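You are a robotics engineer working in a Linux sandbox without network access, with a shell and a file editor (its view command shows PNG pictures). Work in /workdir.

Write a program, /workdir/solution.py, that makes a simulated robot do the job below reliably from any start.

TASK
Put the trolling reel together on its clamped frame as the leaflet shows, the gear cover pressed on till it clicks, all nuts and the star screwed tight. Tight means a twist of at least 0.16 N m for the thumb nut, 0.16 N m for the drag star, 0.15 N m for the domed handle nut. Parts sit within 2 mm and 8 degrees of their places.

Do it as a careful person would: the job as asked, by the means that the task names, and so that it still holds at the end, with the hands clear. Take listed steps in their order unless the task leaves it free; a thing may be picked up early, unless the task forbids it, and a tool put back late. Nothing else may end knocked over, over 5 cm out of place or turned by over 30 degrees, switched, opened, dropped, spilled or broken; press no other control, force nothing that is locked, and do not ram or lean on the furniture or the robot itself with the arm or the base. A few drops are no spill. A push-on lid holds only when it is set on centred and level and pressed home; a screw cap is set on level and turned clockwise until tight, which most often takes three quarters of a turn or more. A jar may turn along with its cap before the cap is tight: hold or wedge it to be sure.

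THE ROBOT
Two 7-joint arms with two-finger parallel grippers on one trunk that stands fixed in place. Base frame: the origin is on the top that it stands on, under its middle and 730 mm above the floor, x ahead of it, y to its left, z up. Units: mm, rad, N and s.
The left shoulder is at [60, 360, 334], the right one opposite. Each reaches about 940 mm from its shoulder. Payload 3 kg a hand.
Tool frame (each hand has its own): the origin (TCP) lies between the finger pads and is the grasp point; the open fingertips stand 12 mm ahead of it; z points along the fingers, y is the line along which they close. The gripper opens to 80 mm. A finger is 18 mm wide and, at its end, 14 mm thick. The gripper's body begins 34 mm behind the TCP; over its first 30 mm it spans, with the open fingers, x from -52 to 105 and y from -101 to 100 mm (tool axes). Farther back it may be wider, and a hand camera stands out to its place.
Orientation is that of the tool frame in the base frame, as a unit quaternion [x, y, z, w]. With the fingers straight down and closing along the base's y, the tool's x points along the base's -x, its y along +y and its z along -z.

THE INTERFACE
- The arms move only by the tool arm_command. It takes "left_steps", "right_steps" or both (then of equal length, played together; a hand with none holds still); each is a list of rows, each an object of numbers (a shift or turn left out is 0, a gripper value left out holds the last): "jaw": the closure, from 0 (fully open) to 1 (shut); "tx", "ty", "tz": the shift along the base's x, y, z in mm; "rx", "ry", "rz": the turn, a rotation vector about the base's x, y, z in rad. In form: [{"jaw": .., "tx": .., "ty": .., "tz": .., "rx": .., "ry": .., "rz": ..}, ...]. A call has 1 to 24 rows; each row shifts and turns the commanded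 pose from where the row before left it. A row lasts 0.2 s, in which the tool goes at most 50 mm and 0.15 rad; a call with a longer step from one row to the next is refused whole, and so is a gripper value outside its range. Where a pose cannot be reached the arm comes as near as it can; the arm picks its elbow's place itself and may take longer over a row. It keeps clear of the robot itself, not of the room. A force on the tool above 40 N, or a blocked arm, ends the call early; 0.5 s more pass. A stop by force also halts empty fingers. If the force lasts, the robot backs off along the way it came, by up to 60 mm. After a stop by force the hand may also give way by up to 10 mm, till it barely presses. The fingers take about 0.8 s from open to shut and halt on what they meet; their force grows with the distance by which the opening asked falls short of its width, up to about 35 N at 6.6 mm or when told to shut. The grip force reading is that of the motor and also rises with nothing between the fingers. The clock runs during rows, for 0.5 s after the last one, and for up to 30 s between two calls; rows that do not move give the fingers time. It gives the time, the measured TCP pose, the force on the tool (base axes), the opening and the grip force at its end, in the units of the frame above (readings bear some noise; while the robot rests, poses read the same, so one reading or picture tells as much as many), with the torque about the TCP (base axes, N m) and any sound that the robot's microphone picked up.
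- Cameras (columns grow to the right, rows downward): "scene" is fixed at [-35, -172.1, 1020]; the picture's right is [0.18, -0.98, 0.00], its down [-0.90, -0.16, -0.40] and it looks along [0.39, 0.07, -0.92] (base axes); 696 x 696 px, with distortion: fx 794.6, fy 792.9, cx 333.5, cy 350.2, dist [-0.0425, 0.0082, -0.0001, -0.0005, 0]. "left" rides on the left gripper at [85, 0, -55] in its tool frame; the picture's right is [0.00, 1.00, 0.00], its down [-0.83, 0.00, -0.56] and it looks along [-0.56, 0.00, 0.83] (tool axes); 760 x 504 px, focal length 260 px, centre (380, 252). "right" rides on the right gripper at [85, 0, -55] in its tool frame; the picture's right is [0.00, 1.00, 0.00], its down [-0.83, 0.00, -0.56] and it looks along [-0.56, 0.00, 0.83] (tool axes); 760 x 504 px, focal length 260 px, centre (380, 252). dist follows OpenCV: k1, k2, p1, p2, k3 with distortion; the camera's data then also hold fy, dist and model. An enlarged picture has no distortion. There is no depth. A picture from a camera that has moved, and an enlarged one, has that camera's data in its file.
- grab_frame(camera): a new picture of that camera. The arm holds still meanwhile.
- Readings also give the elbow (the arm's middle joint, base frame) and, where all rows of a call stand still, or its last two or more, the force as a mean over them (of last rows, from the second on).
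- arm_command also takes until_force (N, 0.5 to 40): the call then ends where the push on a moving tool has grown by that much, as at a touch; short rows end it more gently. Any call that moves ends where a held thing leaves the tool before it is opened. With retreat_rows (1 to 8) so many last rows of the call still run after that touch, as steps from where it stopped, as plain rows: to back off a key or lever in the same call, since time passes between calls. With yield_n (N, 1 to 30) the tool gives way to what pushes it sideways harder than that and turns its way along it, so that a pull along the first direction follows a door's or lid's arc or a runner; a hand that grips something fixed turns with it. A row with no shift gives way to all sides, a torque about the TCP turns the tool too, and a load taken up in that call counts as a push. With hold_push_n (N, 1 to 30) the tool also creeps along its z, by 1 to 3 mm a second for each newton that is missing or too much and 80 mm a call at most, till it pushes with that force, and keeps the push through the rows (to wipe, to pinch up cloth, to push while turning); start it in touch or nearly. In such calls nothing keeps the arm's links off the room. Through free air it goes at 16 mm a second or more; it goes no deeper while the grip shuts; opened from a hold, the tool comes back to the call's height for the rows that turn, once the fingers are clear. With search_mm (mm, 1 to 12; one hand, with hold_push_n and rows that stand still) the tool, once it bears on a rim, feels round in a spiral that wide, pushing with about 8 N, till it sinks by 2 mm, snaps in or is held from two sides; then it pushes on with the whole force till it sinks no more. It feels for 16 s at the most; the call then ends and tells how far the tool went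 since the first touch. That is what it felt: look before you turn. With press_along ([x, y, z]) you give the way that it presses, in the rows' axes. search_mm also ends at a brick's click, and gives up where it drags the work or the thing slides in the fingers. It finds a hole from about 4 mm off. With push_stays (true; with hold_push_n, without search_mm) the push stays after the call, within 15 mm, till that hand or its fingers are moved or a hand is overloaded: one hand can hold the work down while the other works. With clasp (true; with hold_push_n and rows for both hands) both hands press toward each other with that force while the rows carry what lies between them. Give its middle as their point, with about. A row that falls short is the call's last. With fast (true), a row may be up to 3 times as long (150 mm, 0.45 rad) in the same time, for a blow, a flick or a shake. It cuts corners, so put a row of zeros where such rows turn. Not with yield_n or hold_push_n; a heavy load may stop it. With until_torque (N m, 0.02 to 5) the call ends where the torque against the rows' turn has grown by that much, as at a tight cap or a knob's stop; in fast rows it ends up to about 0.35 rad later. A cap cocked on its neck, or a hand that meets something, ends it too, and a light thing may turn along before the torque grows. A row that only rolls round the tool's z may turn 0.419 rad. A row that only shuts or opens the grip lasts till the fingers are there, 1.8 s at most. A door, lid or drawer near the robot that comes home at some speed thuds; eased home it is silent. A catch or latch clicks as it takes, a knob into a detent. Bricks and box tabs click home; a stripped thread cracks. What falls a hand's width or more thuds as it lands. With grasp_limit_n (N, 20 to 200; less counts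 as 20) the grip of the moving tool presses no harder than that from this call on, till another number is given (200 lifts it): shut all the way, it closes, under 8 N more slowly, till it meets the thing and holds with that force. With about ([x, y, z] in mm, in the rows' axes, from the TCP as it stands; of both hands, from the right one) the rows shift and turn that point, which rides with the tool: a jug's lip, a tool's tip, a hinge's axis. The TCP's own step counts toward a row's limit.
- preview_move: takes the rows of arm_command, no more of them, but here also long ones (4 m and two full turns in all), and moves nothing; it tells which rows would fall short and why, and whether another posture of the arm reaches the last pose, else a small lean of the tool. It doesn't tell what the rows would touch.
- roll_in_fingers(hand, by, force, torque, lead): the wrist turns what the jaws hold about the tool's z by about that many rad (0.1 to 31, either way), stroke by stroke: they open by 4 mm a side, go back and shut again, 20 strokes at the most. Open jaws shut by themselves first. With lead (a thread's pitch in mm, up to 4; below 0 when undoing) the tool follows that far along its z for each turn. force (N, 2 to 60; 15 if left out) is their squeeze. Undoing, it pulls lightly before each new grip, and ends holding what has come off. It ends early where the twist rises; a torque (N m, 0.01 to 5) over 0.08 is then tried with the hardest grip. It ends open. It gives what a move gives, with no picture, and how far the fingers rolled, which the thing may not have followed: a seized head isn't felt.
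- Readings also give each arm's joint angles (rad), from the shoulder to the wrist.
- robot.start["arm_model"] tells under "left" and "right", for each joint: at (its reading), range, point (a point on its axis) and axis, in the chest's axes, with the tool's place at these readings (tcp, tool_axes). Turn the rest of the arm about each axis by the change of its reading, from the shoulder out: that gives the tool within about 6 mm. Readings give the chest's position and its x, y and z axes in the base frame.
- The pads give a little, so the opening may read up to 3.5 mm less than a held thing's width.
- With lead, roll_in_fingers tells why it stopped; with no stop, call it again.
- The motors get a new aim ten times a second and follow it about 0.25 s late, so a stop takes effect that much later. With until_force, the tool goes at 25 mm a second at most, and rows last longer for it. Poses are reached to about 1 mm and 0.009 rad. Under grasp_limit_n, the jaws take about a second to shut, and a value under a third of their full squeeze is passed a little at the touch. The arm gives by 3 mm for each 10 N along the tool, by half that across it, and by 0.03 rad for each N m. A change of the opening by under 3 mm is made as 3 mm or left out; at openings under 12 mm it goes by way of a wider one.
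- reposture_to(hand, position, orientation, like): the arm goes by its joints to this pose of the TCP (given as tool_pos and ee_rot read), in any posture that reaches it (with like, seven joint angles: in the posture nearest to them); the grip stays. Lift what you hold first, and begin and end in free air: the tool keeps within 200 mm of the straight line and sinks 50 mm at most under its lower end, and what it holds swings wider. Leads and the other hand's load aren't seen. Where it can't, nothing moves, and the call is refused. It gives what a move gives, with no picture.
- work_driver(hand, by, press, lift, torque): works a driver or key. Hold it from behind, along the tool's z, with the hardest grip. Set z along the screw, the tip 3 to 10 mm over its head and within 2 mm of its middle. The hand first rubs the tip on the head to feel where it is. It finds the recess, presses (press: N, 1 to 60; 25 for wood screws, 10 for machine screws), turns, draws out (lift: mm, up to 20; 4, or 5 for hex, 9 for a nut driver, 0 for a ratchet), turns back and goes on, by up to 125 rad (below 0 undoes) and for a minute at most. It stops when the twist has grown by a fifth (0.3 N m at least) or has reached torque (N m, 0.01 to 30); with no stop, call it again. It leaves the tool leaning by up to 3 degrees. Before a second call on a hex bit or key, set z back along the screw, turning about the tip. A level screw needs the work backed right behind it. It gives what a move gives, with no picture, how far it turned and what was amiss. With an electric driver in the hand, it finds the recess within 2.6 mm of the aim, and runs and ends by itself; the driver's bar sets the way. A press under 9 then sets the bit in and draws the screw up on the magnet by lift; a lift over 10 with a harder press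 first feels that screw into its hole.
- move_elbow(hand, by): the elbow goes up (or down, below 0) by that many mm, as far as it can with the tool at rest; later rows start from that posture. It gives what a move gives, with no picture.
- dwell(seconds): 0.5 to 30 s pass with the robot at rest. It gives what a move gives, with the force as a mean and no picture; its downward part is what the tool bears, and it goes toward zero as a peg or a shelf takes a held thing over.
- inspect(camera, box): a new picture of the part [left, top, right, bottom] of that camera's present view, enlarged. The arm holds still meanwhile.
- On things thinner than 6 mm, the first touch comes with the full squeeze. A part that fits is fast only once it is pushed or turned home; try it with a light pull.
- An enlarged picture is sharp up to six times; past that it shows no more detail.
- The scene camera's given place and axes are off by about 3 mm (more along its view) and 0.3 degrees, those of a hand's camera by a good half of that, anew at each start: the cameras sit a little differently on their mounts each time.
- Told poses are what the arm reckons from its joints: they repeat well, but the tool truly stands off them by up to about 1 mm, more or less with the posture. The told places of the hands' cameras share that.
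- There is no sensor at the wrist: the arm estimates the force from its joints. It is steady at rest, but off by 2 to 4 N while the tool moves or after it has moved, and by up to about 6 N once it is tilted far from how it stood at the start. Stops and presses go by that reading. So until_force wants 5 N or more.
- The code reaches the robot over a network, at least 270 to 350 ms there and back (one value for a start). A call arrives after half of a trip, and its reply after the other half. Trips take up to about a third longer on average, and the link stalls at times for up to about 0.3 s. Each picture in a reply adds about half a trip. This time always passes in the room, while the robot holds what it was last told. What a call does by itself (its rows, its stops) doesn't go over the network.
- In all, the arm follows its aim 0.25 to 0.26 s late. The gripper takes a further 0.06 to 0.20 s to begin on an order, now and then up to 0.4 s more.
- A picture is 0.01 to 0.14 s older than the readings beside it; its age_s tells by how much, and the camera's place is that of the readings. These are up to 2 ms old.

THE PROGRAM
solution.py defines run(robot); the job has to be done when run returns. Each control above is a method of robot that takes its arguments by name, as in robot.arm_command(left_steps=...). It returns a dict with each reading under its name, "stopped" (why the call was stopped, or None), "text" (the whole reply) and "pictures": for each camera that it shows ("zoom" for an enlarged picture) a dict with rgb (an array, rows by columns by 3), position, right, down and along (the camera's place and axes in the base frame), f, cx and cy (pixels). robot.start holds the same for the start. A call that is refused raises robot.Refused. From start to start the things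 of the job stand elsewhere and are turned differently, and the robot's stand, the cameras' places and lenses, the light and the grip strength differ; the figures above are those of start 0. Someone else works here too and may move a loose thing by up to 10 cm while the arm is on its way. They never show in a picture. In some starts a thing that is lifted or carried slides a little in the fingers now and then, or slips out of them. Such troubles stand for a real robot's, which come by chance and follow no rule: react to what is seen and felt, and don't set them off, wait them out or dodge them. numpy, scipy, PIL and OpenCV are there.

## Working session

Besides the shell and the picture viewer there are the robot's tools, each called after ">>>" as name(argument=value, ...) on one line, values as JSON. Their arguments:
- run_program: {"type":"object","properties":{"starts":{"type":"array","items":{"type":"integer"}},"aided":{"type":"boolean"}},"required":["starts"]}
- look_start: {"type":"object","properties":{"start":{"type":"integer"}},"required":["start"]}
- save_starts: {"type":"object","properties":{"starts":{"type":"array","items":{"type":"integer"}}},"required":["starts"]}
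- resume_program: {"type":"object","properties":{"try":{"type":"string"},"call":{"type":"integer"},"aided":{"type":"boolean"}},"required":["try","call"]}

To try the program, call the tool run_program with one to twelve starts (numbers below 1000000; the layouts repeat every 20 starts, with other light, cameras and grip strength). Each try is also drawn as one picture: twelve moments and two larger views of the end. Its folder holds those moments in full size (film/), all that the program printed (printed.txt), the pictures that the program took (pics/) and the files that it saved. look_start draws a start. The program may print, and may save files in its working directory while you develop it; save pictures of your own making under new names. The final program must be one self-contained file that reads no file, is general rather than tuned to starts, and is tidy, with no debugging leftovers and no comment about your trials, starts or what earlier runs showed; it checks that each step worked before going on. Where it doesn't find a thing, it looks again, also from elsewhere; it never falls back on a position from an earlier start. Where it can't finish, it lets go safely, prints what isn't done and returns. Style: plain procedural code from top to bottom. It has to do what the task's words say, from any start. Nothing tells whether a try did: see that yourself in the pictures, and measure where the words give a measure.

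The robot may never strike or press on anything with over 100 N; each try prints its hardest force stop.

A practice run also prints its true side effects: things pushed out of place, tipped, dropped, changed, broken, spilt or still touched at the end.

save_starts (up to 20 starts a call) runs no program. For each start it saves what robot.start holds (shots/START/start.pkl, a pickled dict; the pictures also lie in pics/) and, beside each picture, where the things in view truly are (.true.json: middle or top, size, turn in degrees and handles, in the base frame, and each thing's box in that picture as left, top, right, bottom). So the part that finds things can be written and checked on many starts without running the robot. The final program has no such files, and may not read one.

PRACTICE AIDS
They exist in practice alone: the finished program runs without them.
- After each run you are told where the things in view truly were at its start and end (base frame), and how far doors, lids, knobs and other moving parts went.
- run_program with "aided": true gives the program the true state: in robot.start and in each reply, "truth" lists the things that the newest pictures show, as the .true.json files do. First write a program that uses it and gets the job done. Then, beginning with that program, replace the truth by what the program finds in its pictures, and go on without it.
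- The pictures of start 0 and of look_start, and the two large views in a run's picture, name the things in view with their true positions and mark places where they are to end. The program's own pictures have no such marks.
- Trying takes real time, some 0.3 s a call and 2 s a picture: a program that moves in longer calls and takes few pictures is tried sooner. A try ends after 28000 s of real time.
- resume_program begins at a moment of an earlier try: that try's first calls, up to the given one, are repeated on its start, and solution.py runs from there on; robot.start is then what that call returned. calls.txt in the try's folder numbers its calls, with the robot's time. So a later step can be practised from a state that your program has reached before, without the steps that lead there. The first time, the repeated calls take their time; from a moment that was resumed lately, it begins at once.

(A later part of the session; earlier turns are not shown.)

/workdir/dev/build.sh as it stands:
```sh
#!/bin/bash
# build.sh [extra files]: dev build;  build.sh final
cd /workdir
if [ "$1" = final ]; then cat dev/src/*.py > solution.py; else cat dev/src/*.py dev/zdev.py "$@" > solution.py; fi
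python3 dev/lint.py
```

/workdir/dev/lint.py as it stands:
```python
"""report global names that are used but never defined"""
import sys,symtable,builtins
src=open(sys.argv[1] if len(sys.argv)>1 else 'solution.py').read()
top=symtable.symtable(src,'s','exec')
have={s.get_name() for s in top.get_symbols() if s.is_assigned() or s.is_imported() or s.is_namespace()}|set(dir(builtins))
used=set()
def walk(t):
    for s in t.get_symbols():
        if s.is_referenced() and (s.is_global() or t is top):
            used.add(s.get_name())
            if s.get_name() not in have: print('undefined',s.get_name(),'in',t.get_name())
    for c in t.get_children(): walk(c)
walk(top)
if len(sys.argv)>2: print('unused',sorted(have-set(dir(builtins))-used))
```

```bash
cd /workdir; cat dev/src/b_shapes.py dev/src/b_smap.py dev/src/c_fit.py
```

```text
# ---------------------------------------------------------------------------------------------------- shapes

def circle(radius, x=0.0, y=0.0):
    angles = np.linspace(0, 2 * np.pi, 4 * int(np.clip(radius, 5, 20)), endpoint=False)
    return np.c_[x + radius * np.cos(angles), y + radius * np.sin(angles)]


def oblong(left, right, front, back):
    return np.array([[left, front], [right, front], [right, back], [left, back]], float)


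def repeated(corners, count):
    """An outline made of the same corners all the way round."""
    return np.vstack([np.dot(corners, turn(z=-2 * np.pi * step / count)[:2, :2]) for step in range(count)])


def hull(*outlines):
    return cv2.convexHull(np.vstack(outlines).astype(np.float32))[:, 0].astype(float)


def prism(low, high, *outlines, pose=np.eye(4)):
    """A block between two heights, with its edges and points on its skin. Outlines after the first are holes."""
    box = np.array([[*outlines[0].min(0), low], [*outlines[0].max(0), high]])
    mask = np.zeros((4 * np.ptp(box, axis=0)[:2] + 2).astype(int), np.uint8)
    cv2.fillPoly(mask, [np.rint(4 * (outline - box[0, :2]))[:, ::-1].astype(np.int32) for outline in outlines], 1)
    up, edges = np.array([0, 0, 1.0]), []  # a piece of edge is its middle, its run and the normals of its two faces
    spacing = np.clip(np.ptp(box, axis=0).max() / 16, 1.5, 4)
    for number, outline in enumerate(outlines):
        corners = np.c_[outline, np.zeros(len(outline))]
        sides = np.roll(corners, -1, 0) - corners
        normals = unit(np.cross(sides, up)) * (-1 if number else 1)
        for corner, side, normal, previous in zip(corners, sides, normals, np.roll(normals, 1, 0)):
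            for start, run, other in ((low, side, -up), (high, side, up), (low, (high - low) * up, previous)):
                count = max(1, round(norm(run) / spacing))
                edges += [[corner + start * up + (piece + 0.5) * run / count, run / count, normal, other] for piece in range(count)]
    edges = np.array(edges) @ pose[:3, :3].T
    edges[:, 0] += pose[:3, 3]
    faces = grid(*[np.arange(1, size, 8) for size in mask.shape]).astype(int)
    faces = faces[mask[tuple(faces.T)] > 0] / 4 + box[0, :2]
    skin = [edges[:, 0]] + [placed(pose, np.c_[faces, np.full(len(faces), z)]) for z in (low, high)]
    return SimpleNamespace(edges=edges, skin=np.vstack(skin), box=box, into=inverse(pose),
                           mask=cv2.erode(mask, np.ones((3, 3)), borderValue=0))


def thinned(points, spacing):
    return points[np.unique(np.rint(points / spacing), axis=0, return_index=True)[1]]


def solid(*prisms, dome=None):
    """A shape made of prisms. A dome is given by its radius and the heights of its rim and top; it has no creases."""
    edges = np.vstack([block.edges for block in prisms])
    if dome:
        radius, low, high = dome
        prisms += (prism(low, (low + high) / 2, circle(0.72 * radius)), prism(low, high, circle(1)))
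    skin = thinned(np.vstack([block.skin for block in prisms]), 1.5)
    middle = (skin.min(0) + skin.max(0)) / 2
    return SimpleNamespace(prisms=prisms, edges=edges, dome=dome, skin=skin, middle=middle, radius=norm(skin - middle).max())


def cap(height, outside, inside, hole):
    """A hollow shape that is open below and has a hole in its top. No edge shows where its top joins its wall."""
    shape = solid(prism(0, height, outside, inside), prism(height - 2, height, inside, hole))
    shape.edges = shape.edges[[z < 0.1 or abs(cv2.pointPolygonTest(np.float32(inside), (x, y), True)) > 0.5 for x, y, z in shape.edges[:, 0]]]
    return shape


def hidden(shape, points, eye):
    """Which of the points the shape hides from the eye, all in the shape's own frame."""
    covered = np.zeros(len(points), bool)
    for block in shape.prisms:
        starts = placed(block.into, points)
        rays = placed(block.into, eye) - starts + 1e-6
        reach = (block.box[:, None] + [[[0.2]], [[-0.2]]] - starts) / rays
        enter, leave = reach.min(0).max(1).clip(0), reach.max(0).min(1).clip(None, 1)
        hit = enter < leave
        if hit.any():
            inside = starts[hit, :2] + rays[hit, :2] * np.linspace(enter[hit], leave[hit], 9)[..., None]
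            index = np.rint(4 * (inside - block.box[0, :2])).astype(int)
            covered[hit] |= block.mask[index[..., 0], index[..., 1]].any(0)
    return covered


def dome_outline(radius, low, high, eye):
    """The pieces of edge along which a dome stands out against what lies behind it."""
    ball = (radius ** 2 / (high - low) + high - low) / 2
    middle, angles = np.array([0, 0, high - ball]), np.arange(0, 2 * np.pi, 1.5 / ball)[:, None]
    sight = unit(eye - middle)
    across = unit(np.cross(sight, [0, 0, 1]))
    normals = np.cos(angles) * across + np.sin(angles) * np.cross(sight, across)
    edges = np.stack([middle + ball * normals, 1.5 * np.cross(sight, normals), normals, normals], 1)
    return edges[edges[:, 0, 2] > low + 0.5]


def seen_edges(shape, eye):
    """The shape's creases and outlines that show from the eye."""
    points, _, first, second = shape.edges.transpose(1, 0, 2)
    facing = [((eye - points) * normal).sum(1) > 0 for normal in (first, second)]
    edges = shape.edges[np.where((first * second).sum(1) < 0.85, facing[0] | facing[1], facing[0] ^ facing[1])]
    edges = edges[~hidden(shape, edges[:, 0], eye)]
    return np.vstack([edges, dome_outline(*shape.dome, eye)]) if shape.dome else edges


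# Each part has its origin under its hole and is turned as in the finished reel.
RODS = [(-51.0, 0.0), (8.86, 50.23), (8.86, -50.23)]
SHAFT = (30.0, 0.0)
BLADE = np.array([(15, 19), (34, 24), (34, 32), (15, 37), (-15, 37), (-34, 32), (-34, 24), (-15, 19)], float)
SIDEWAYS = turn(z=np.pi / 2) @ turn(x=np.pi / 2)
SHAPES = {
    "stand": solid(prism(0, 22, oblong(-80, 80, -80, 80)), prism(22, 30, circle(57), circle(5.3))),
    "frame": solid(prism(29.9, 30, circle(55.8), circle(5.3)),
                   *[prism(30, 104.6, circle(2.5, *rod)) for rod in RODS],
                   *[prism(30, 37, circle(2, -51, y)) for y in (-11, 11)]),
    "foot": solid(prism(0, 56, oblong(-5.8, 5.8, -17, 17), circle(2.9), circle(2.4, 0, 11), circle(2.4, 0, -11)),
                  prism(20, 36, oblong(-13.3, -5.8, -12, 12)), prism(-16.3, -13.3, BLADE, pose=SIDEWAYS)),
    "pillar": solid(prism(0, 56, circle(6), circle(2.9))),
    "spool": solid(prism(0, 10, circle(5)), prism(10.5, 12, circle(43)), prism(12, 59, circle(38.5)),
                   prism(59, 61, circle(43)), prism(61, 63, circle(9)), prism(63, 91, circle(5))),
    "head plate": solid(prism(3, 5, circle(60)), prism(0, 8, circle(55.8), circle(5.3), *[circle(2.9, *rod) for rod in RODS]),
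                        prism(8, 9.5, circle(9, *SHAFT)),
                        prism(9.5, 54, circle(5, *SHAFT)), prism(54, 70, circle(3.1, *SHAFT))),
    "thumb nut": solid(prism(0, 4.2, circle(7)), prism(4.2, 14, circle(10.7), circle(2.9))),
    "main gear": solid(prism(0, 10, circle(22), circle(5.3))),
    "pinion": solid(prism(0, 14, circle(8.2), circle(5.3))),
    "black washer": solid(prism(0.4, 2.2, circle(18), circle(5.5))),
    "steel washer": solid(prism(0, 2.5, circle(16), circle(5.5))),
    "sleeve": solid(prism(0, 16, circle(8), circle(5.3))),
    "cover": cap(24, hull(circle(27.3), circle(14, -30)), hull(circle(24.7), circle(11.4, -30)), circle(8.5)),
    "star": solid(prism(0, 10, repeated([(10.8, -6), (25.5, -3), (28, 0), (25.5, 3)], 6), circle(5.3))),
    "handle": solid(prism(0, 5, hull(circle(8, 0, 48), circle(8, 0, -48)), oblong(-3.4, 3.4, -3.4, 3.4)),
                    *[prism(9, 26.5, circle(8.7, 0, y)) for y in (-48, 48)]),
    "domed nut": solid(prism(-0.1, 0, circle(3.1)), prism(0, 13.5, circle(10.7)), dome=(10, 13.5, 17.5)),
}
COUNTS = {"pillar": 2, "thumb nut": 3}
TEETH = {  # the number of teeth and the toothed face
    "main gear": (42, solid(prism(9.9, 10, repeated([(21, -0.9), (22.7, -0.45), (22.7, 0.45), (21, 0.9)], 42), circle(5.3)))),
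    "pinion": (14, solid(prism(13.9, 14, repeated([(7.2, -0.95), (9, -0.5), (9, 0.5), (7.2, 0.95)], 14), circle(5.3)))),
}
# Parts shaped like drums: the radius, the heights of both ends and whether the side is ribbed.
DRUMS = {"thumb nut": (10.7, 4.2, 14, True), "main gear": (21.5, 0, 10, True), "pinion": (8, 0, 14, True),
         "sleeve": (8, 0, 16, False), "domed nut": (10.7, 0, 13.5, True)}
# The turn about its own axis after which a part looks the same again, and the turns that lay it on its side.
PERIODS = {"stand": 90, "foot": 360, "head plate": 360, "cover": 360, "star": 60, "handle": 180}
LYING = {"foot": (90, -90), "handle": (90,), "pillar": (90,), "thumb nut": (90,), "pinion": (90,), "sleeve": (90,),
         "domed nut": (90,)}
TALL = ("foot", "pillar")
REVERSIBLE = ("foot", "pillar", "pinion", "sleeve", "main gear", "black washer", "steel washer", "star")  # alike at both ends
# How each part looks: from and to which warmth (red against blue), and from and to which brightness.
BRASS, BLACK, PALE = (0.5, 1, 0, 256), (-1, 0.35, 0, 70), (-1, 0.35, 75, 256)
TINTS = {"stand": (0.15, 1, 0, 256), "thumb nut": BRASS, "main gear": BRASS, "star": BRASS, "head plate": BRASS, "cover": BLACK, "black washer": BLACK,
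         "steel washer": PALE, "sleeve": PALE, "domed nut": (-1, 0.45, 0, 256), "pinion": (-1, 0.45, 0, 256),
         "handle": (-1, 0.45, 0, 110), "foot": (-1, 0.5, 0, 190), "pillar": (-1, 0.6, 0, 256), "spool": (-1, 1, 0, 256)}
DARK_SPOTS = {"foot": [(0, y, 55) for y in (-11, 0, 11)], "pillar": [(0, 0, 55)], "thumb nut": [(0, 0, 13), (0, 0, 1)],
              "pinion": [(0, 0, 12), (0, 0, 2)], "handle": [(0, -48, 18), (0, 48, 18)], "domed nut": [(0, 0, 1)]}


# ---------------------------------------------------------------------------------------------------- the workplace

MAP_CORNER, MAP_CELL, MAP_SHAPE = np.array([-300, -1200]), 2.0, (650, 1200)
# The furniture round the frame, in the frame's axes: left, right, front, back and height of each block.
FURNITURE = [(-140, 175, 95, 220, 8), (-140, 175, -360, -95, 8), (-140, 175, 295, 900, 8),  # boards
             (-130, 150, 318, 900, 40), (-10, 900, -900, -405, 180),  # the neighbour's things and the bench
             (-80, 80, -80, 80, 22), (-121, -89, -140, -131, 16), (-121, -89, -209, -200, 16)]  # frame's base, ribs
# Round fixtures: place, radius and height of the spool's stand, the pegs with their collars and the frame's clamps.
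PEGS = [(110, -305, 20, 20), (145, 155, 3, 20), (75, 125, 3, 20), (75, 190, 3, 20),
        *[(-10, y, *size) for y in (-235, -322) for size in ((4, 26), (8.5, 14))],
        *[(10, y, *size) for y in (125, 190) for size in ((4, 28), (8.5, 17))],
        *[(x * out, y * out, *size) for x in (-1, 1) for y in (-1, 1) for out, *size in ((44, 9.5, 34), (54, 9.5, 34), (50, 6.5, 40))]]
LEAFLETS = [(-276, 150), (440, 900)]  # each leans away from its foot, between two sides
LEAFLET_FOOT, LEAFLET_SLOPE, LEAFLET_TOP = 184, 1.73, 275


def cells(points):
    index = np.rint((points[..., :2] - MAP_CORNER) / MAP_CELL).astype(int)
    return index[..., 0].clip(0, MAP_SHAPE[0] - 1), index[..., 1].clip(0, MAP_SHAPE[1] - 1)


def widened(heights, margin):
    size = 2 * round(margin / MAP_CELL) + 1
    return cv2.dilate(heights, cv2.getStructuringElement(cv2.MORPH_ELLIPSE, (size, size)))


def map_spots():
    return (MAP_CORNER + MAP_CELL * grid(*map(np.arange, MAP_SHAPE))).reshape(*MAP_SHAPE, 2)


def robot_map():
    """The height of the robot's own post, mast and feet, and of the scene camera where that stands low."""
    spots, camera = map_spots(), job.robot.start["pictures"]["scene"]["position"]
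    x, y = spots[..., 0], np.abs(spots[..., 1])
    column = np.hypot(x - 60, y - 360)
    return np.select([(x < -10) & (y < 30), (norm(spots - camera[:2]) < 100) & (camera[2] < 750), column < 74,
                      (column < 96) | ((x < 50) & (np.abs(y - 360) < 98)), (norm(spots) < 35) | ((np.abs(x) < 72) & (y < 27)),
                      norm(spots) < 52], [900, 900, 420, 130, 108, 52]).astype(np.float32)


def fixture_map(pegs):
    """The height of all that stands fixed: the robot and the furniture round the frame."""
    x, y = np.moveaxis((map_spots() - job.frame[:2, 3]) @ job.frame[:2, :2], 2, 0)
    blocks = [(height, (x > left) & (x < right) & (y > front) & (y < back)) for left, right, front, back, height in FURNITURE]
    blocks += [(height, np.hypot(x - peg_x, y - peg_y) < radius) for peg_x, peg_y, radius, height in pegs]
    blocks += [(np.minimum((x - LEAFLET_FOOT) * LEAFLET_SLOPE, LEAFLET_TOP), (y > front) & (y < back)) for front, back in LEAFLETS]
    heights = robot_map()
    for height, where in blocks:
        np.maximum(heights, height * where, out=heights, casting="unsafe")
    return heights


# ---------------------------------------------------------------------------------------------------- pictures

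BRIGHTNESS = np.log(np.arange(256, dtype=np.float32) + 16)


def view_of(picture, camera):
    """A picture with its camera's told pose. The camera's name picks the correction of that pose."""
    pose = shift(*(picture["position"] + job.biases[camera]))
    pose[:3, :3] = Rotation.from_matrix(np.transpose([picture[axis] for axis in ("right", "down", "along")])).as_matrix()
    levels = [np.ascontiguousarray(picture["rgb"], np.uint8)]
    for _ in range(3):
        levels.append(cv2.pyrDown(levels[-1]))
    return SimpleNamespace(told=pose, camera=camera, f=picture["f"], centre=np.array([picture["cx"], picture["cy"]]) - 0.5,
                           levels=levels, size=np.array(levels[0].shape[1::-1]), blockers=[])


def eye_of(view):
    return view.told @ job.mounts[view.camera]


def pixels(view, local):
    """Where points in the camera's frame lie in the picture."""
    return view.centre + view.f * local[..., :2] / np.maximum(local[..., 2:], 1)


def in_picture(view, spots, border=3):
    return ((spots > border) & (spots < view.size - border)).all(-1)


def colours(view, spots, level=0):
    return cv2.remap(view.levels[level], (spots / 2 ** level).astype(np.float32), None, cv2.INTER_LINEAR,
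                     borderMode=cv2.BORDER_REPLICATE)


def edges_in(view, shape, pose, others=()):
    """The shape's edges that a view shows. Others are pairs of a shape and its pose that may be in the way."""
    eye = eye_of(view)
    edges = seen_edges(shape, placed(inverse(pose), eye[:3, 3]))
    edges = edges[in_picture(view, pixels(view, placed(inverse(eye) @ pose, edges[:, 0])))]
    for other, place in [*others, *view.blockers]:
        edges = edges[~hidden(other, placed(inverse(place) @ pose, edges[:, 0]), placed(inverse(place), eye[:3, 3]))]
    return edges


def probe(view, pose, edges, reach):
    """Looks for the picture's edges across those of the model, up to the reach.

    Gives for each piece of edge its place and the way across it in the camera's frame, its length in the picture,
    and how far off in mm the picture's edges lie, with their worth from 0 to 1.
    """
    into = inverse(eye_of(view)) @ pose
    local = placed(into, edges[:, 0])
    spots = pixels(view, local)
    runs = pixels(view, local + edges[:, 1] @ into[:3, :3].T) - spots
    along = unit(runs)
    across = along[:, ::-1] * [1, -1]
    grain = np.median(local[:, 2]) / view.f
    step = max(reach / grain / 6, 0.7)
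    level = int(np.clip(np.log2(step) + 0.3, 0, 3))
    count = int(np.ceil(reach / grain / step)) + 2
    offsets = step * np.arange(-count, count + 1)
    lines = spots[:, None] + offsets[:, None] * across[:, None]
    sides = [BRIGHTNESS[colours(view, lines + side * max(step, 1.2) * along[:, None], level)] for side in (-1, 0, 1)]
    profile = sum(sides) / 3
    strength = norm(profile[:, 2:] - profile[:, :-2]) - 0.7 * norm(sides[2] - sides[0])[:, 1:-1]
    before, middle, after = strength[:, :-2], strength[:, 1:-1], strength[:, 2:]
    between = (0.5 * (after - before) / np.maximum(2 * middle - before - after, 1e-6)).clip(-1, 1)
    peak = (middle >= before) & (middle > after) & (middle > 0)
    return SimpleNamespace(local=local, ways=np.c_[across, -(across * local[:, :2]).sum(1) / local[:, 2]], lengths=norm(runs),
                           misses=(offsets[2:-2] + step * between) * local[:, 2:] / view.f,
                           worth=peak * middle ** 2 / (middle ** 2 + 0.12 ** 2))


def fit(shape, pose, views, spread, reaches, others=(), axes=np.eye(3), mount=False):
    """Moves the shape till its edges lie on those of the views, and gives that pose.

    The spread tells how far the pose may be off along and about the axes. With mount, the camera's own place on
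    the hand is corrected too.
    """
    firmness = 1 / np.r_[spread, np.array([2, 2, 2, 0.005, 0.005, 0.005]) if mount else np.full(6, 1e-6)] ** 2
    total = np.zeros(12)
    for reach in reaches:
        shown = [(view, edges_in(view, shape, pose, others)) for view in views]
        for _ in range(3):
            normal, pull, middle = np.diag(firmness), -firmness * total, placed(pose, shape.middle)
            for view, edges in [pair for pair in shown if len(pair[1]) > 5]:
                found, eye = probe(view, pose, edges, reach), eye_of(view)
                worth = found.worth ** 2 * np.exp(-(found.misses / reach) ** 2)
                misses = found.misses[np.arange(len(edges)), worth.argmax(1)]
                weights = worth.max(1) / (1 + (3 * misses / reach) ** 2) * found.lengths / found.lengths.sum() * 600 / reach ** 2
                turned = found.ways @ eye[:3, :3].T
                slopes = np.c_[turned @ axes, np.cross(placed(eye, found.local) - middle, turned) @ axes,
                               -found.ways, -np.cross(found.local, found.ways)]
                normal += slopes.T @ (slopes * weights[:, None])
                pull += slopes.T @ (weights * misses)
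            step = np.linalg.solve(normal, pull)
            total += step
            pose = shift(*(middle + axes @ step[:3])) @ turn(*(axes @ step[3:6])) @ shift(*-middle) @ pose
            if mount:
                job.mounts[views[0].camera] = job.mounts[views[0].camera] @ shift(*step[6:9]) @ turn(*step[9:])
    return pose
```

```bash
cd /workdir; cat dev/src/c_find.py; wc solution.py; awk 'length>150' solution.py | wc -l; grep -n -i -E "trial|start [0-9]|layout|debug|TODO|open\(" solution.py
```

```text
# ---------------------------------------------------------------------------------------------------- finding parts

CELL, LEVEL, WAYS = 2.0, 4.0, 6  # the edge volume's cell, the step between its levels and its number of directions
SURE = 0.72  # a close fit with this score leaves no doubt
FLOORS = np.array([0, 8, 16, 24])  # heights over the base of a search that a part may rest at


def flattened(view, corner, size, cell, height):
    """The view as it would lie on a level plane, with x down the rows, and where it covers that plane."""
    into = inverse(eye_of(view)) @ shift(*corner, height)
    lens = np.array([[view.f, 0, view.centre[0]], [0, view.f, view.centre[1]], [0, 0, 1]])
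    warp = lens @ np.c_[cell * into[:3, 1], cell * into[:3, 0], into[:3, 3]]
    level = int(np.clip(np.log2(cell * view.f / (eye_of(view)[2, 3] - height)), 0, 3))
    warp[:2] /= 2 ** level
    source, how = view.levels[level], cv2.INTER_LINEAR | cv2.WARP_INVERSE_MAP
    covered = cv2.warpPerspective(np.ones(source.shape[:2], np.uint8), warp, tuple(size[::-1]), flags=how)
    return cv2.warpPerspective(source, warp, tuple(size[::-1]), flags=how, borderMode=cv2.BORDER_REPLICATE), covered


def edge_volume(views, corner, size, base, levels):
    """For each level from the base up, direction and cell: how well the views agree that an edge runs there."""
    layers, border = [], 90
    for view in [view for view in views if eye_of(view)[2, 3] > base + 20]:
        eye, start = eye_of(view)[:3, 3] - [0, 0, base], corner - border
        flat, covered = flattened(view, start, 2 * size + 2 * border, CELL / 2, base)
        flat = cv2.GaussianBlur(BRIGHTNESS[flat], (0, 0), 0.6)
        slopes = [cv2.Sobel(flat, -1, *order) / 4 for order in ((0, 1), (1, 0))]
        xx, xy, yy = [np.einsum("ijk,ijk->ij", slopes[a], slopes[b]) for a, b in ((0, 0), (0, 1), (1, 1))]
        strengths = [np.sqrt(np.abs(xx * np.sin(way) ** 2 - xy * np.sin(2 * way) + yy * np.cos(way) ** 2))
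                     for way in np.linspace(0, np.pi, WAYS, endpoint=False, dtype=np.float32)]
        away = norm(start + CELL * grid(*map(np.arange, size + border)) - eye[:2]).reshape(size + border) / eye[2]
        weight = 255 * cv2.erode(covered, np.ones((5, 5)))[::2, ::2] / (1 + away ** 2) ** 3
        maps = [(strength - strengths[way - WAYS // 2] - cv2.GaussianBlur(strength, (0, 0), 2.5) / 2).clip(0) ** 2
                for way, strength in enumerate(strengths)]
        maps = [cv2.dilate(square / (square + 0.12 ** 2), np.ones((3, 3)))[::2, ::2] * weight for square in maps]
        layers.append((eye, np.array([*maps, weight]).astype(np.uint8)))
    volume = np.zeros((levels, WAYS, *size), np.uint8)
    for level in range(levels):
        total = np.zeros((WAYS + 1, *size), np.float32)
        for eye, maps in layers:
            scale = eye[2] / max(eye[2] - level * LEVEL, 1)
            offset = ((scale - 1) * (corner - eye[:2]) + border) / CELL
            warp = np.array([[scale, 0, offset[1]], [0, scale, offset[0]]])
            for summed, source in zip(total, maps):
                summed += cv2.warpAffine(source, warp, tuple(size[::-1]), flags=cv2.INTER_LINEAR | cv2.WARP_INVERSE_MAP)
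        volume[level] = 255 * total[:-1] / (total[-1] + 5)
    return volume


def rests(kind, dropped):
    """The ways a part may rest on the plane z = 0 with its middle over the origin, in groups of all its turns."""
    shape, leans = SHAPES[kind], [(lean, 0) for lean in LYING.get(kind, ())]
    step = min(20 * DEG, 4 / shape.radius)
    if dropped:
        leans = list(product((25, 55, 90), range(0, PERIODS.get(kind, 1), 90)))
        leans += [] if kind in REVERSIBLE else [(180 - lean, side) for lean, side in [(0, 0), *leans] if lean < 90]
    for lean, side in [(0, 0), *leans]:
        period = (360 if lean % 180 else PERIODS.get(kind, 1)) * DEG
        pose = turn(y=lean * DEG) @ turn(z=side * DEG) @ shift(*-shape.middle)
        pose[2, 3] -= placed(pose, shape.skin)[:, 2].min()
        yield [turn(z=yaw) @ pose for yaw in np.linspace(0, period, int(np.ceil(period / step)), endpoint=False)]


def hunches(kind, dropped, volume, corner, base, floors, count):
    """The poses in which the part's edges, as seen from above, find most support in the volume."""
    shape, size = SHAPES[kind], np.array(volume.shape[2:])
    pad = int(shape.radius / CELL) + 2
    under = cells(corner + CELL * grid(*map(np.arange, size)).reshape(*size, 2))
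    supports = np.where(job.ground > 45, 0, job.heights if dropped else job.fixed.clip(0, 19))
    lowest, highest = -widened(-job.ground, 4)[under] - base, widened(supports, 0.7 * shape.radius)[under] - base
    floors = {floor: fits for floor in floors if (fits := (lowest < floor + 4) & (highest > floor - 4)).any()}
    for poses in rests(kind, dropped):
        edges = seen_edges(shape, placed(inverse(poses[0]), [1, 1, 300]))
        edges = edges[np.abs(unit(edges[:, 1]) @ poses[0][2, :3]) < 0.5]
        edges = edges[np.linspace(0, len(edges) - 1, min(len(edges), 64)).astype(int)]
        poses = [(shift(z=floor) @ pose, fits) for pose in poses for floor, fits in floors.items()]
        best, which = np.zeros(size, np.uint16), np.zeros(size, np.uint16)
        for number, (pose, fits) in enumerate(poses):
            along = edges[:, 1] @ pose[:3, :3].T
            ways = np.rint(np.arctan2(along[:, 1], along[:, 0]) / np.pi * WAYS).astype(int) % WAYS
            total = np.zeros(size + 2 * pad, np.uint16)
            for (x, y, level), way in zip(np.rint(placed(pose, edges[:, 0]) / [CELL, CELL, LEVEL]).astype(int), ways):
                total[pad - x:pad - x + size[0], pad - y:pad - y + size[1]] += volume[min(level, len(volume) - 1), way]
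            total = total[pad:-pad, pad:-pad] * fits
            which[total > best] = number
            best = np.maximum(best, total)
        for _ in range(count):
            spot = np.unravel_index(best.argmax(), best.shape)
            if best[spot]:
                yield shift(*(corner + CELL * np.array(spot)), base) @ poses[which[spot]][0]
            cv2.circle(best, (int(spot[1]), int(spot[0])), 5, 0, -1)


def in_sight(point, eyes, heights):
    """From which of the eyes nothing on the height map hides the point."""
    rays = point + np.linspace(0.2, 1, 40)[:, None, None] * (eyes - point)
    return (rays[..., 2] > heights[cells(rays)] - 6).all(0)


def best_views(views, point, count):
    """The views that show the point largest and most nearly from above."""
    def merit(view):
        local = placed(inverse(eye_of(view)), point)
        upward = unit(eye_of(view)[:3, 3] - point)[2]
        shown = local[2] > 0 and in_picture(view, pixels(view, local), 8) and in_sight(point, eye_of(view)[None, :3, 3], job.heights)[0]
        return shown * upward * view.f / norm(local)

    return [view for view in sorted(views, key=merit)[:-count - 1:-1] if merit(view) > 0]


def agreement(shape, pose, views, slack, others=()):
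    """From 0 to 1: how well the shape's edges lie on those of the views, in every direction alike."""
    matched, total = np.zeros(4), np.full(4, 1e-6)
    for view in views:
        edges = edges_in(view, shape, pose, others)
        if len(edges) > 5:
            found = probe(view, pose, edges, 2 * slack)
            worth = (found.worth * np.exp(-0.5 * (found.misses / slack) ** 2)).max(1)
            runs = edges[:, 1] @ pose[:3, :3].T @ eye_of(view)[:3, :3]
            lengthwise = (pose[:3, 1] @ eye_of(view)[:3, :3])[:2] @ [1, 1j]
            ways = np.rint(np.angle(runs[:, :2] @ [1, 1j] * np.conj(lengthwise)) * 4 / np.pi).astype(int) % 4
            matched += np.bincount(ways, found.lengths * worth, 4)
            total += np.bincount(ways, found.lengths, 4)
    return np.exp(np.average(np.log(matched / total + 0.02), weights=np.sqrt(total)))


def refined(kind, pose, views, spread, reaches, others=(), axes=np.eye(3)):
    """Fits a part, first coarsely and then with its teeth. Gives its pose and how well that matches."""
    shape = SHAPES[kind]
    if kind in TEETH and pose[2, 2] > 0.8:
        count, shape = TEETH[kind]
        pose, reaches = fit(shape, pose, views, spread, reaches[:-1], others, axes), (1.0, 0.7)
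        pose = max((pose @ turn(z=step * np.pi / 2 / count) for step in range(4)),
                   key=lambda tried: agreement(shape, tried, views, 0.4, others))
    pose = fit(shape, pose, views, spread, reaches, others, axes)
    return pose, agreement(shape, pose, views, 0.5, others)


def likeness(kind, pose, views):
    """From 0 to 1: how far the part has its colour, for which glare may stand, and the dark spots on the end that shows."""
    shape, alike = SHAPES[kind], []
    for view in views:
        into = inverse(eye_of(view)) @ pose
        end = unit(inverse(into)[:3, 3] - shape.middle)[2]
        spots = [spot for spot in DARK_SPOTS.get(kind, []) if end * np.sign(spot[2] - shape.middle[2]) > (-0.4 if kind == "handle" else 0.5)]
        seen = colours(view, pixels(view, placed(into, [*spots, *shape.skin[::3]]))[None])[0].astype(float)
        red, green, blue = np.median(seen, axis=0)
        coldest, warmest, darkest, brightest = TINTS[kind]
        warmth, brightness = (red - blue) / (red + blue + 10), max(red, green, blue)
        tinted = np.clip(1 + 6 * min(warmth - coldest, warmest - warmth), brightness > 235, 1) * (darkest <= brightness < brightest)
        spotted = 0.6 + 0.4 * (seen[:len(spots)].max() < 90) if spots else 1 if pose[2, 2] > 0.8 or kind == "cover" else 0.85
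        alike.append((0.5 + 0.5 * tinted) * spotted)
    return np.mean(alike)


def texture(kind, pose, views):
    """From 0 to 1: how far a drum shows smooth ends in close views, and ribs along its side if it has them."""
    if kind not in DRUMS:
        return 1
    radius, low, high, ribbed = DRUMS[kind]
    angles, rows, up = np.arange(0, 2 * np.pi, 0.35 / radius), np.linspace(0, 1, 5)[:, None, None], np.array([0, 0, 1])
    ring = np.c_[np.cos(angles), np.sin(angles), 0 * angles]
    bands = [(radius * ring + (low + 2 + (high - low - 4) * rows) * up, ring, high - low, ribbed)]
    bands += [((0.74 + 0.1 * rows) * radius * ring + z * up, way * up, radius / 2, False) for z, way in ((low, -1), (high, 1))]
    matched = total = 1e-6
    for view, (points, normals, width, ribs) in product(views, bands):
        into = inverse(eye_of(view)) @ pose
        spots, facing = pixels(view, placed(into, points)), (unit(inverse(into)[:3, 3] - points[2]) * normals).sum(1)
        weights = width * facing * (facing > 0.3) * in_picture(view, spots[2])
        for other, place in view.blockers:
            weights *= ~hidden(other, placed(inverse(place) @ pose, points[2]), placed(inverse(place), eye_of(view)[:3, 3]))
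        seen = BRIGHTNESS[colours(view, spots)].mean(2)
        fine = seen - sum(np.roll(seen, step, 1) for step in range(-3, 4)) / 7
        rough, alike = [(pairs.mean(0) * weights).sum() / (weights.sum() + 1e-6) for pairs in (fine * fine, fine[1:] * fine[:-1])]
        matched += weights.sum() * (np.clip(alike / (rough + 1e-4) / 0.8, 0, 1) if ribs else 1 / (1 + (rough / 0.13 ** 2) ** 2))
        total += weights.sum()
    return 0.4 + 0.6 * matched / total


def sunk(points):
    """How deep the lowest of the points lie in the table or the furniture."""
    return np.percentile((job.ground[cells(points)] - points[:, 2]).clip(0), 95)


def footing(kind, pose):
    """From 0 to 1: how well a loose part in this pose rests on something without reaching into it.

    On a leaflet it is only drawn, and where the reel has its like it is that one.
    """
    middle = placed(pose, SHAPES[kind].middle)
    x, y, _ = placed(inverse(job.frame), middle)
    if (kind != "stand" and x > LEAFLET_FOOT + 8 and any(front < y < back for front, back in LEAFLETS)
            or any(part.kind == kind and norm(middle_of(part) - middle) < 16 for part in job.reel)):
        return 0
    points = placed(pose, SHAPES[kind].skin)
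    afloat = max((points[:, 2] - job.maps[4][cells(points)]).min(), 0)
    buried = np.median(points[:, 2] - job.heights[cells(points)]) < -1.5
    return (0.7 + 0.3 / (1 + (afloat / 4) ** 4)) / (1 + (sunk(points) / 4) ** 4) * (0.3 if buried else 1)


def candidates(kinds, views, low, high, base=0, count=0, dropped=()):
    """Poses that parts of these kinds may have between two corners of the table, each with its score, the best first.

    With a count, that many are tried for each rest; without, two for each rest and floor. Dropped kinds may lie any way.
    """
    size, found = np.ceil((high - low) / CELL).astype(int), []
    tallest = max(2 * SHAPES[kind].radius for kind in kinds)
    volume = edge_volume(views, low, size, base, int(min(tallest + max(FLOORS), 104) / LEVEL) + 1)
    for kind in kinds:
        searches = [(FLOORS, COUNTS.get(kind, 1) - 1 + count)] if count else [([floor], 2) for floor in FLOORS]
        lean = 0.15 if kind in dropped else 0.07
        for pose in [pose for search in searches for pose in hunches(kind, kind in dropped, volume, low, base, *search)]:
            near = best_views(views, placed(pose, SHAPES[kind].middle), 4)
            if near:
                pose, score = refined(kind, pose, near, [3, 3, 1.5, lean, lean, 0.1], (4, 2, 1.2))
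                score *= likeness(kind, pose, near) * footing(kind, pose)
                found.append(SimpleNamespace(kind=kind, pose=pose, score=score, dropped=kind in dropped))
    return sorted(found, key=lambda part: -part.score)


def body(part):
    return placed(part.pose, SHAPES[part.kind].skin)


def middle_of(part):
    return placed(part.pose, SHAPES[part.kind].middle)


def overlap(first, second):
    """Whether two parts would take up the same room."""
    ground = [{tuple(cell) for cell in np.rint(body(part)[:, :2] / 3)} for part in (first, second)]
    return len(ground[0] & ground[1]) > 0.25 * min(map(len, ground))


def chosen(found, known=()):
    """The best candidates that fit together with the known parts, no more of a kind than there are."""
    parts = list(known)
    for part in sorted(found, key=lambda part: -part.score * SHAPES[part.kind].radius ** 0.2):
        if sum(other.kind == part.kind for other in parts) < COUNTS.get(part.kind, 1) and not any(overlap(part, other) for other in parts):
            parts.append(part)
    return parts


def judged(kind, seed, views, lean):
    """The part as fitted to close views from the seed, with its score. A pose that is let to lean scores less than a level one."""
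    radius = SHAPES[kind].radius
    pose, score = refined(kind, seed, views, [3, 3, 3, lean, lean, max(lean, 0.2)], (np.clip(radius / 6, 3, 8), 3, 1.5, 0.6))
    score *= likeness(kind, pose, views) * footing(kind, pose) * texture(kind, pose, views)
    return SimpleNamespace(kind=kind, pose=pose, score=score * (1 if lean < 0.01 else 0.97 if radius > 30 else 0.88))


def pinned_down(kind, views, part, reach):
    """The part of this kind that fits close views best near where a part was seen.

    As long as none fits well, the best fits are shaken about at random and fitted again, and at last turned about their axis.
    """
    shape, point, chance = SHAPES[kind], middle_of(part), np.random.default_rng(0)
    base = max(8 * round(body(part)[:, 2].min() / 8) - 16, 0)
    found = candidates([kind], views, point[:2] - reach - shape.radius, point[:2] + reach + shape.radius, base, 0, [kind] * part.dropped)
    poses = [other.pose for other in found if norm(middle_of(other) - point) < reach + 10]
    fits = [judged(kind, part.pose, views, 0.15)]
    for end in (1, 0, -1):  # upright, lying and upside down
        for pose in [pose for pose in poses if int(pose[2, 2] / 0.8) == end][:2]:
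            middle = placed(pose, shape.skin.mean(0))
            if end:
                level = turned_about(middle, np.cross(pose[:3, 2], [0, 0, end])) @ pose
                level = turned_about(middle, np.cross(level[:3, 2], [0, 0, end])) @ level
                seeds = [(level, 0.003)] + [(turned_about(middle, (0.25 * np.cos(way), 0.25 * np.sin(way), 0)) @ level, 0.15)
                                            for way in np.arange(6) * 60 * DEG] + [(pose, 0.15)]
            else:
                seeds = [(turned_about(middle, (0, 0, way)) @ pose, 0.1) for way in np.arange(8) * 45 * DEG]
            fits += [judged(kind, seed, views, lean) for seed, lean in seeds]
    for spin, move in [(2, 3), (0.1, 6), (0.5, 3), (2, 1), (0.15, 1.5), (0.1, 6)] * int(750 / shape.radius):
        fits.sort(key=lambda other: -other.score)
        if fits[0].score < SURE:
            other = fits[int(chance.random() ** 3 * min(len(fits), 20))]
            shaken = shift(*chance.normal(0, move, 3)) @ turned_about(body(other).mean(0), chance.normal(0, spin, 3))
            fits.append(judged(kind, shaken @ other.pose, views, 0.3))
    best = max(fits, key=lambda other: other.score)
    if best.score < SURE:
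        fits += [judged(kind, best.pose @ turn(z=yaw * DEG), views, 0.05) for yaw in range(12, PERIODS.get(kind, 0), 12)]
    return max(fits, key=lambda other: other.score)
  1947  13805 103357 solution.py
3
```

```bash
cd /workdir; dev/build.sh final; cp -r dev/src dev/src_040; md5sum solution.py; tail -3 solution.py
```

```text
c8e01bc505a289ebd35ae70812e6e1c3  solution.py
        left.pop(0)
    persist(park, tries=4)
    print("Not done: " + ", ".join(step.kind for step in left) if left else "The reel is put together.")
```

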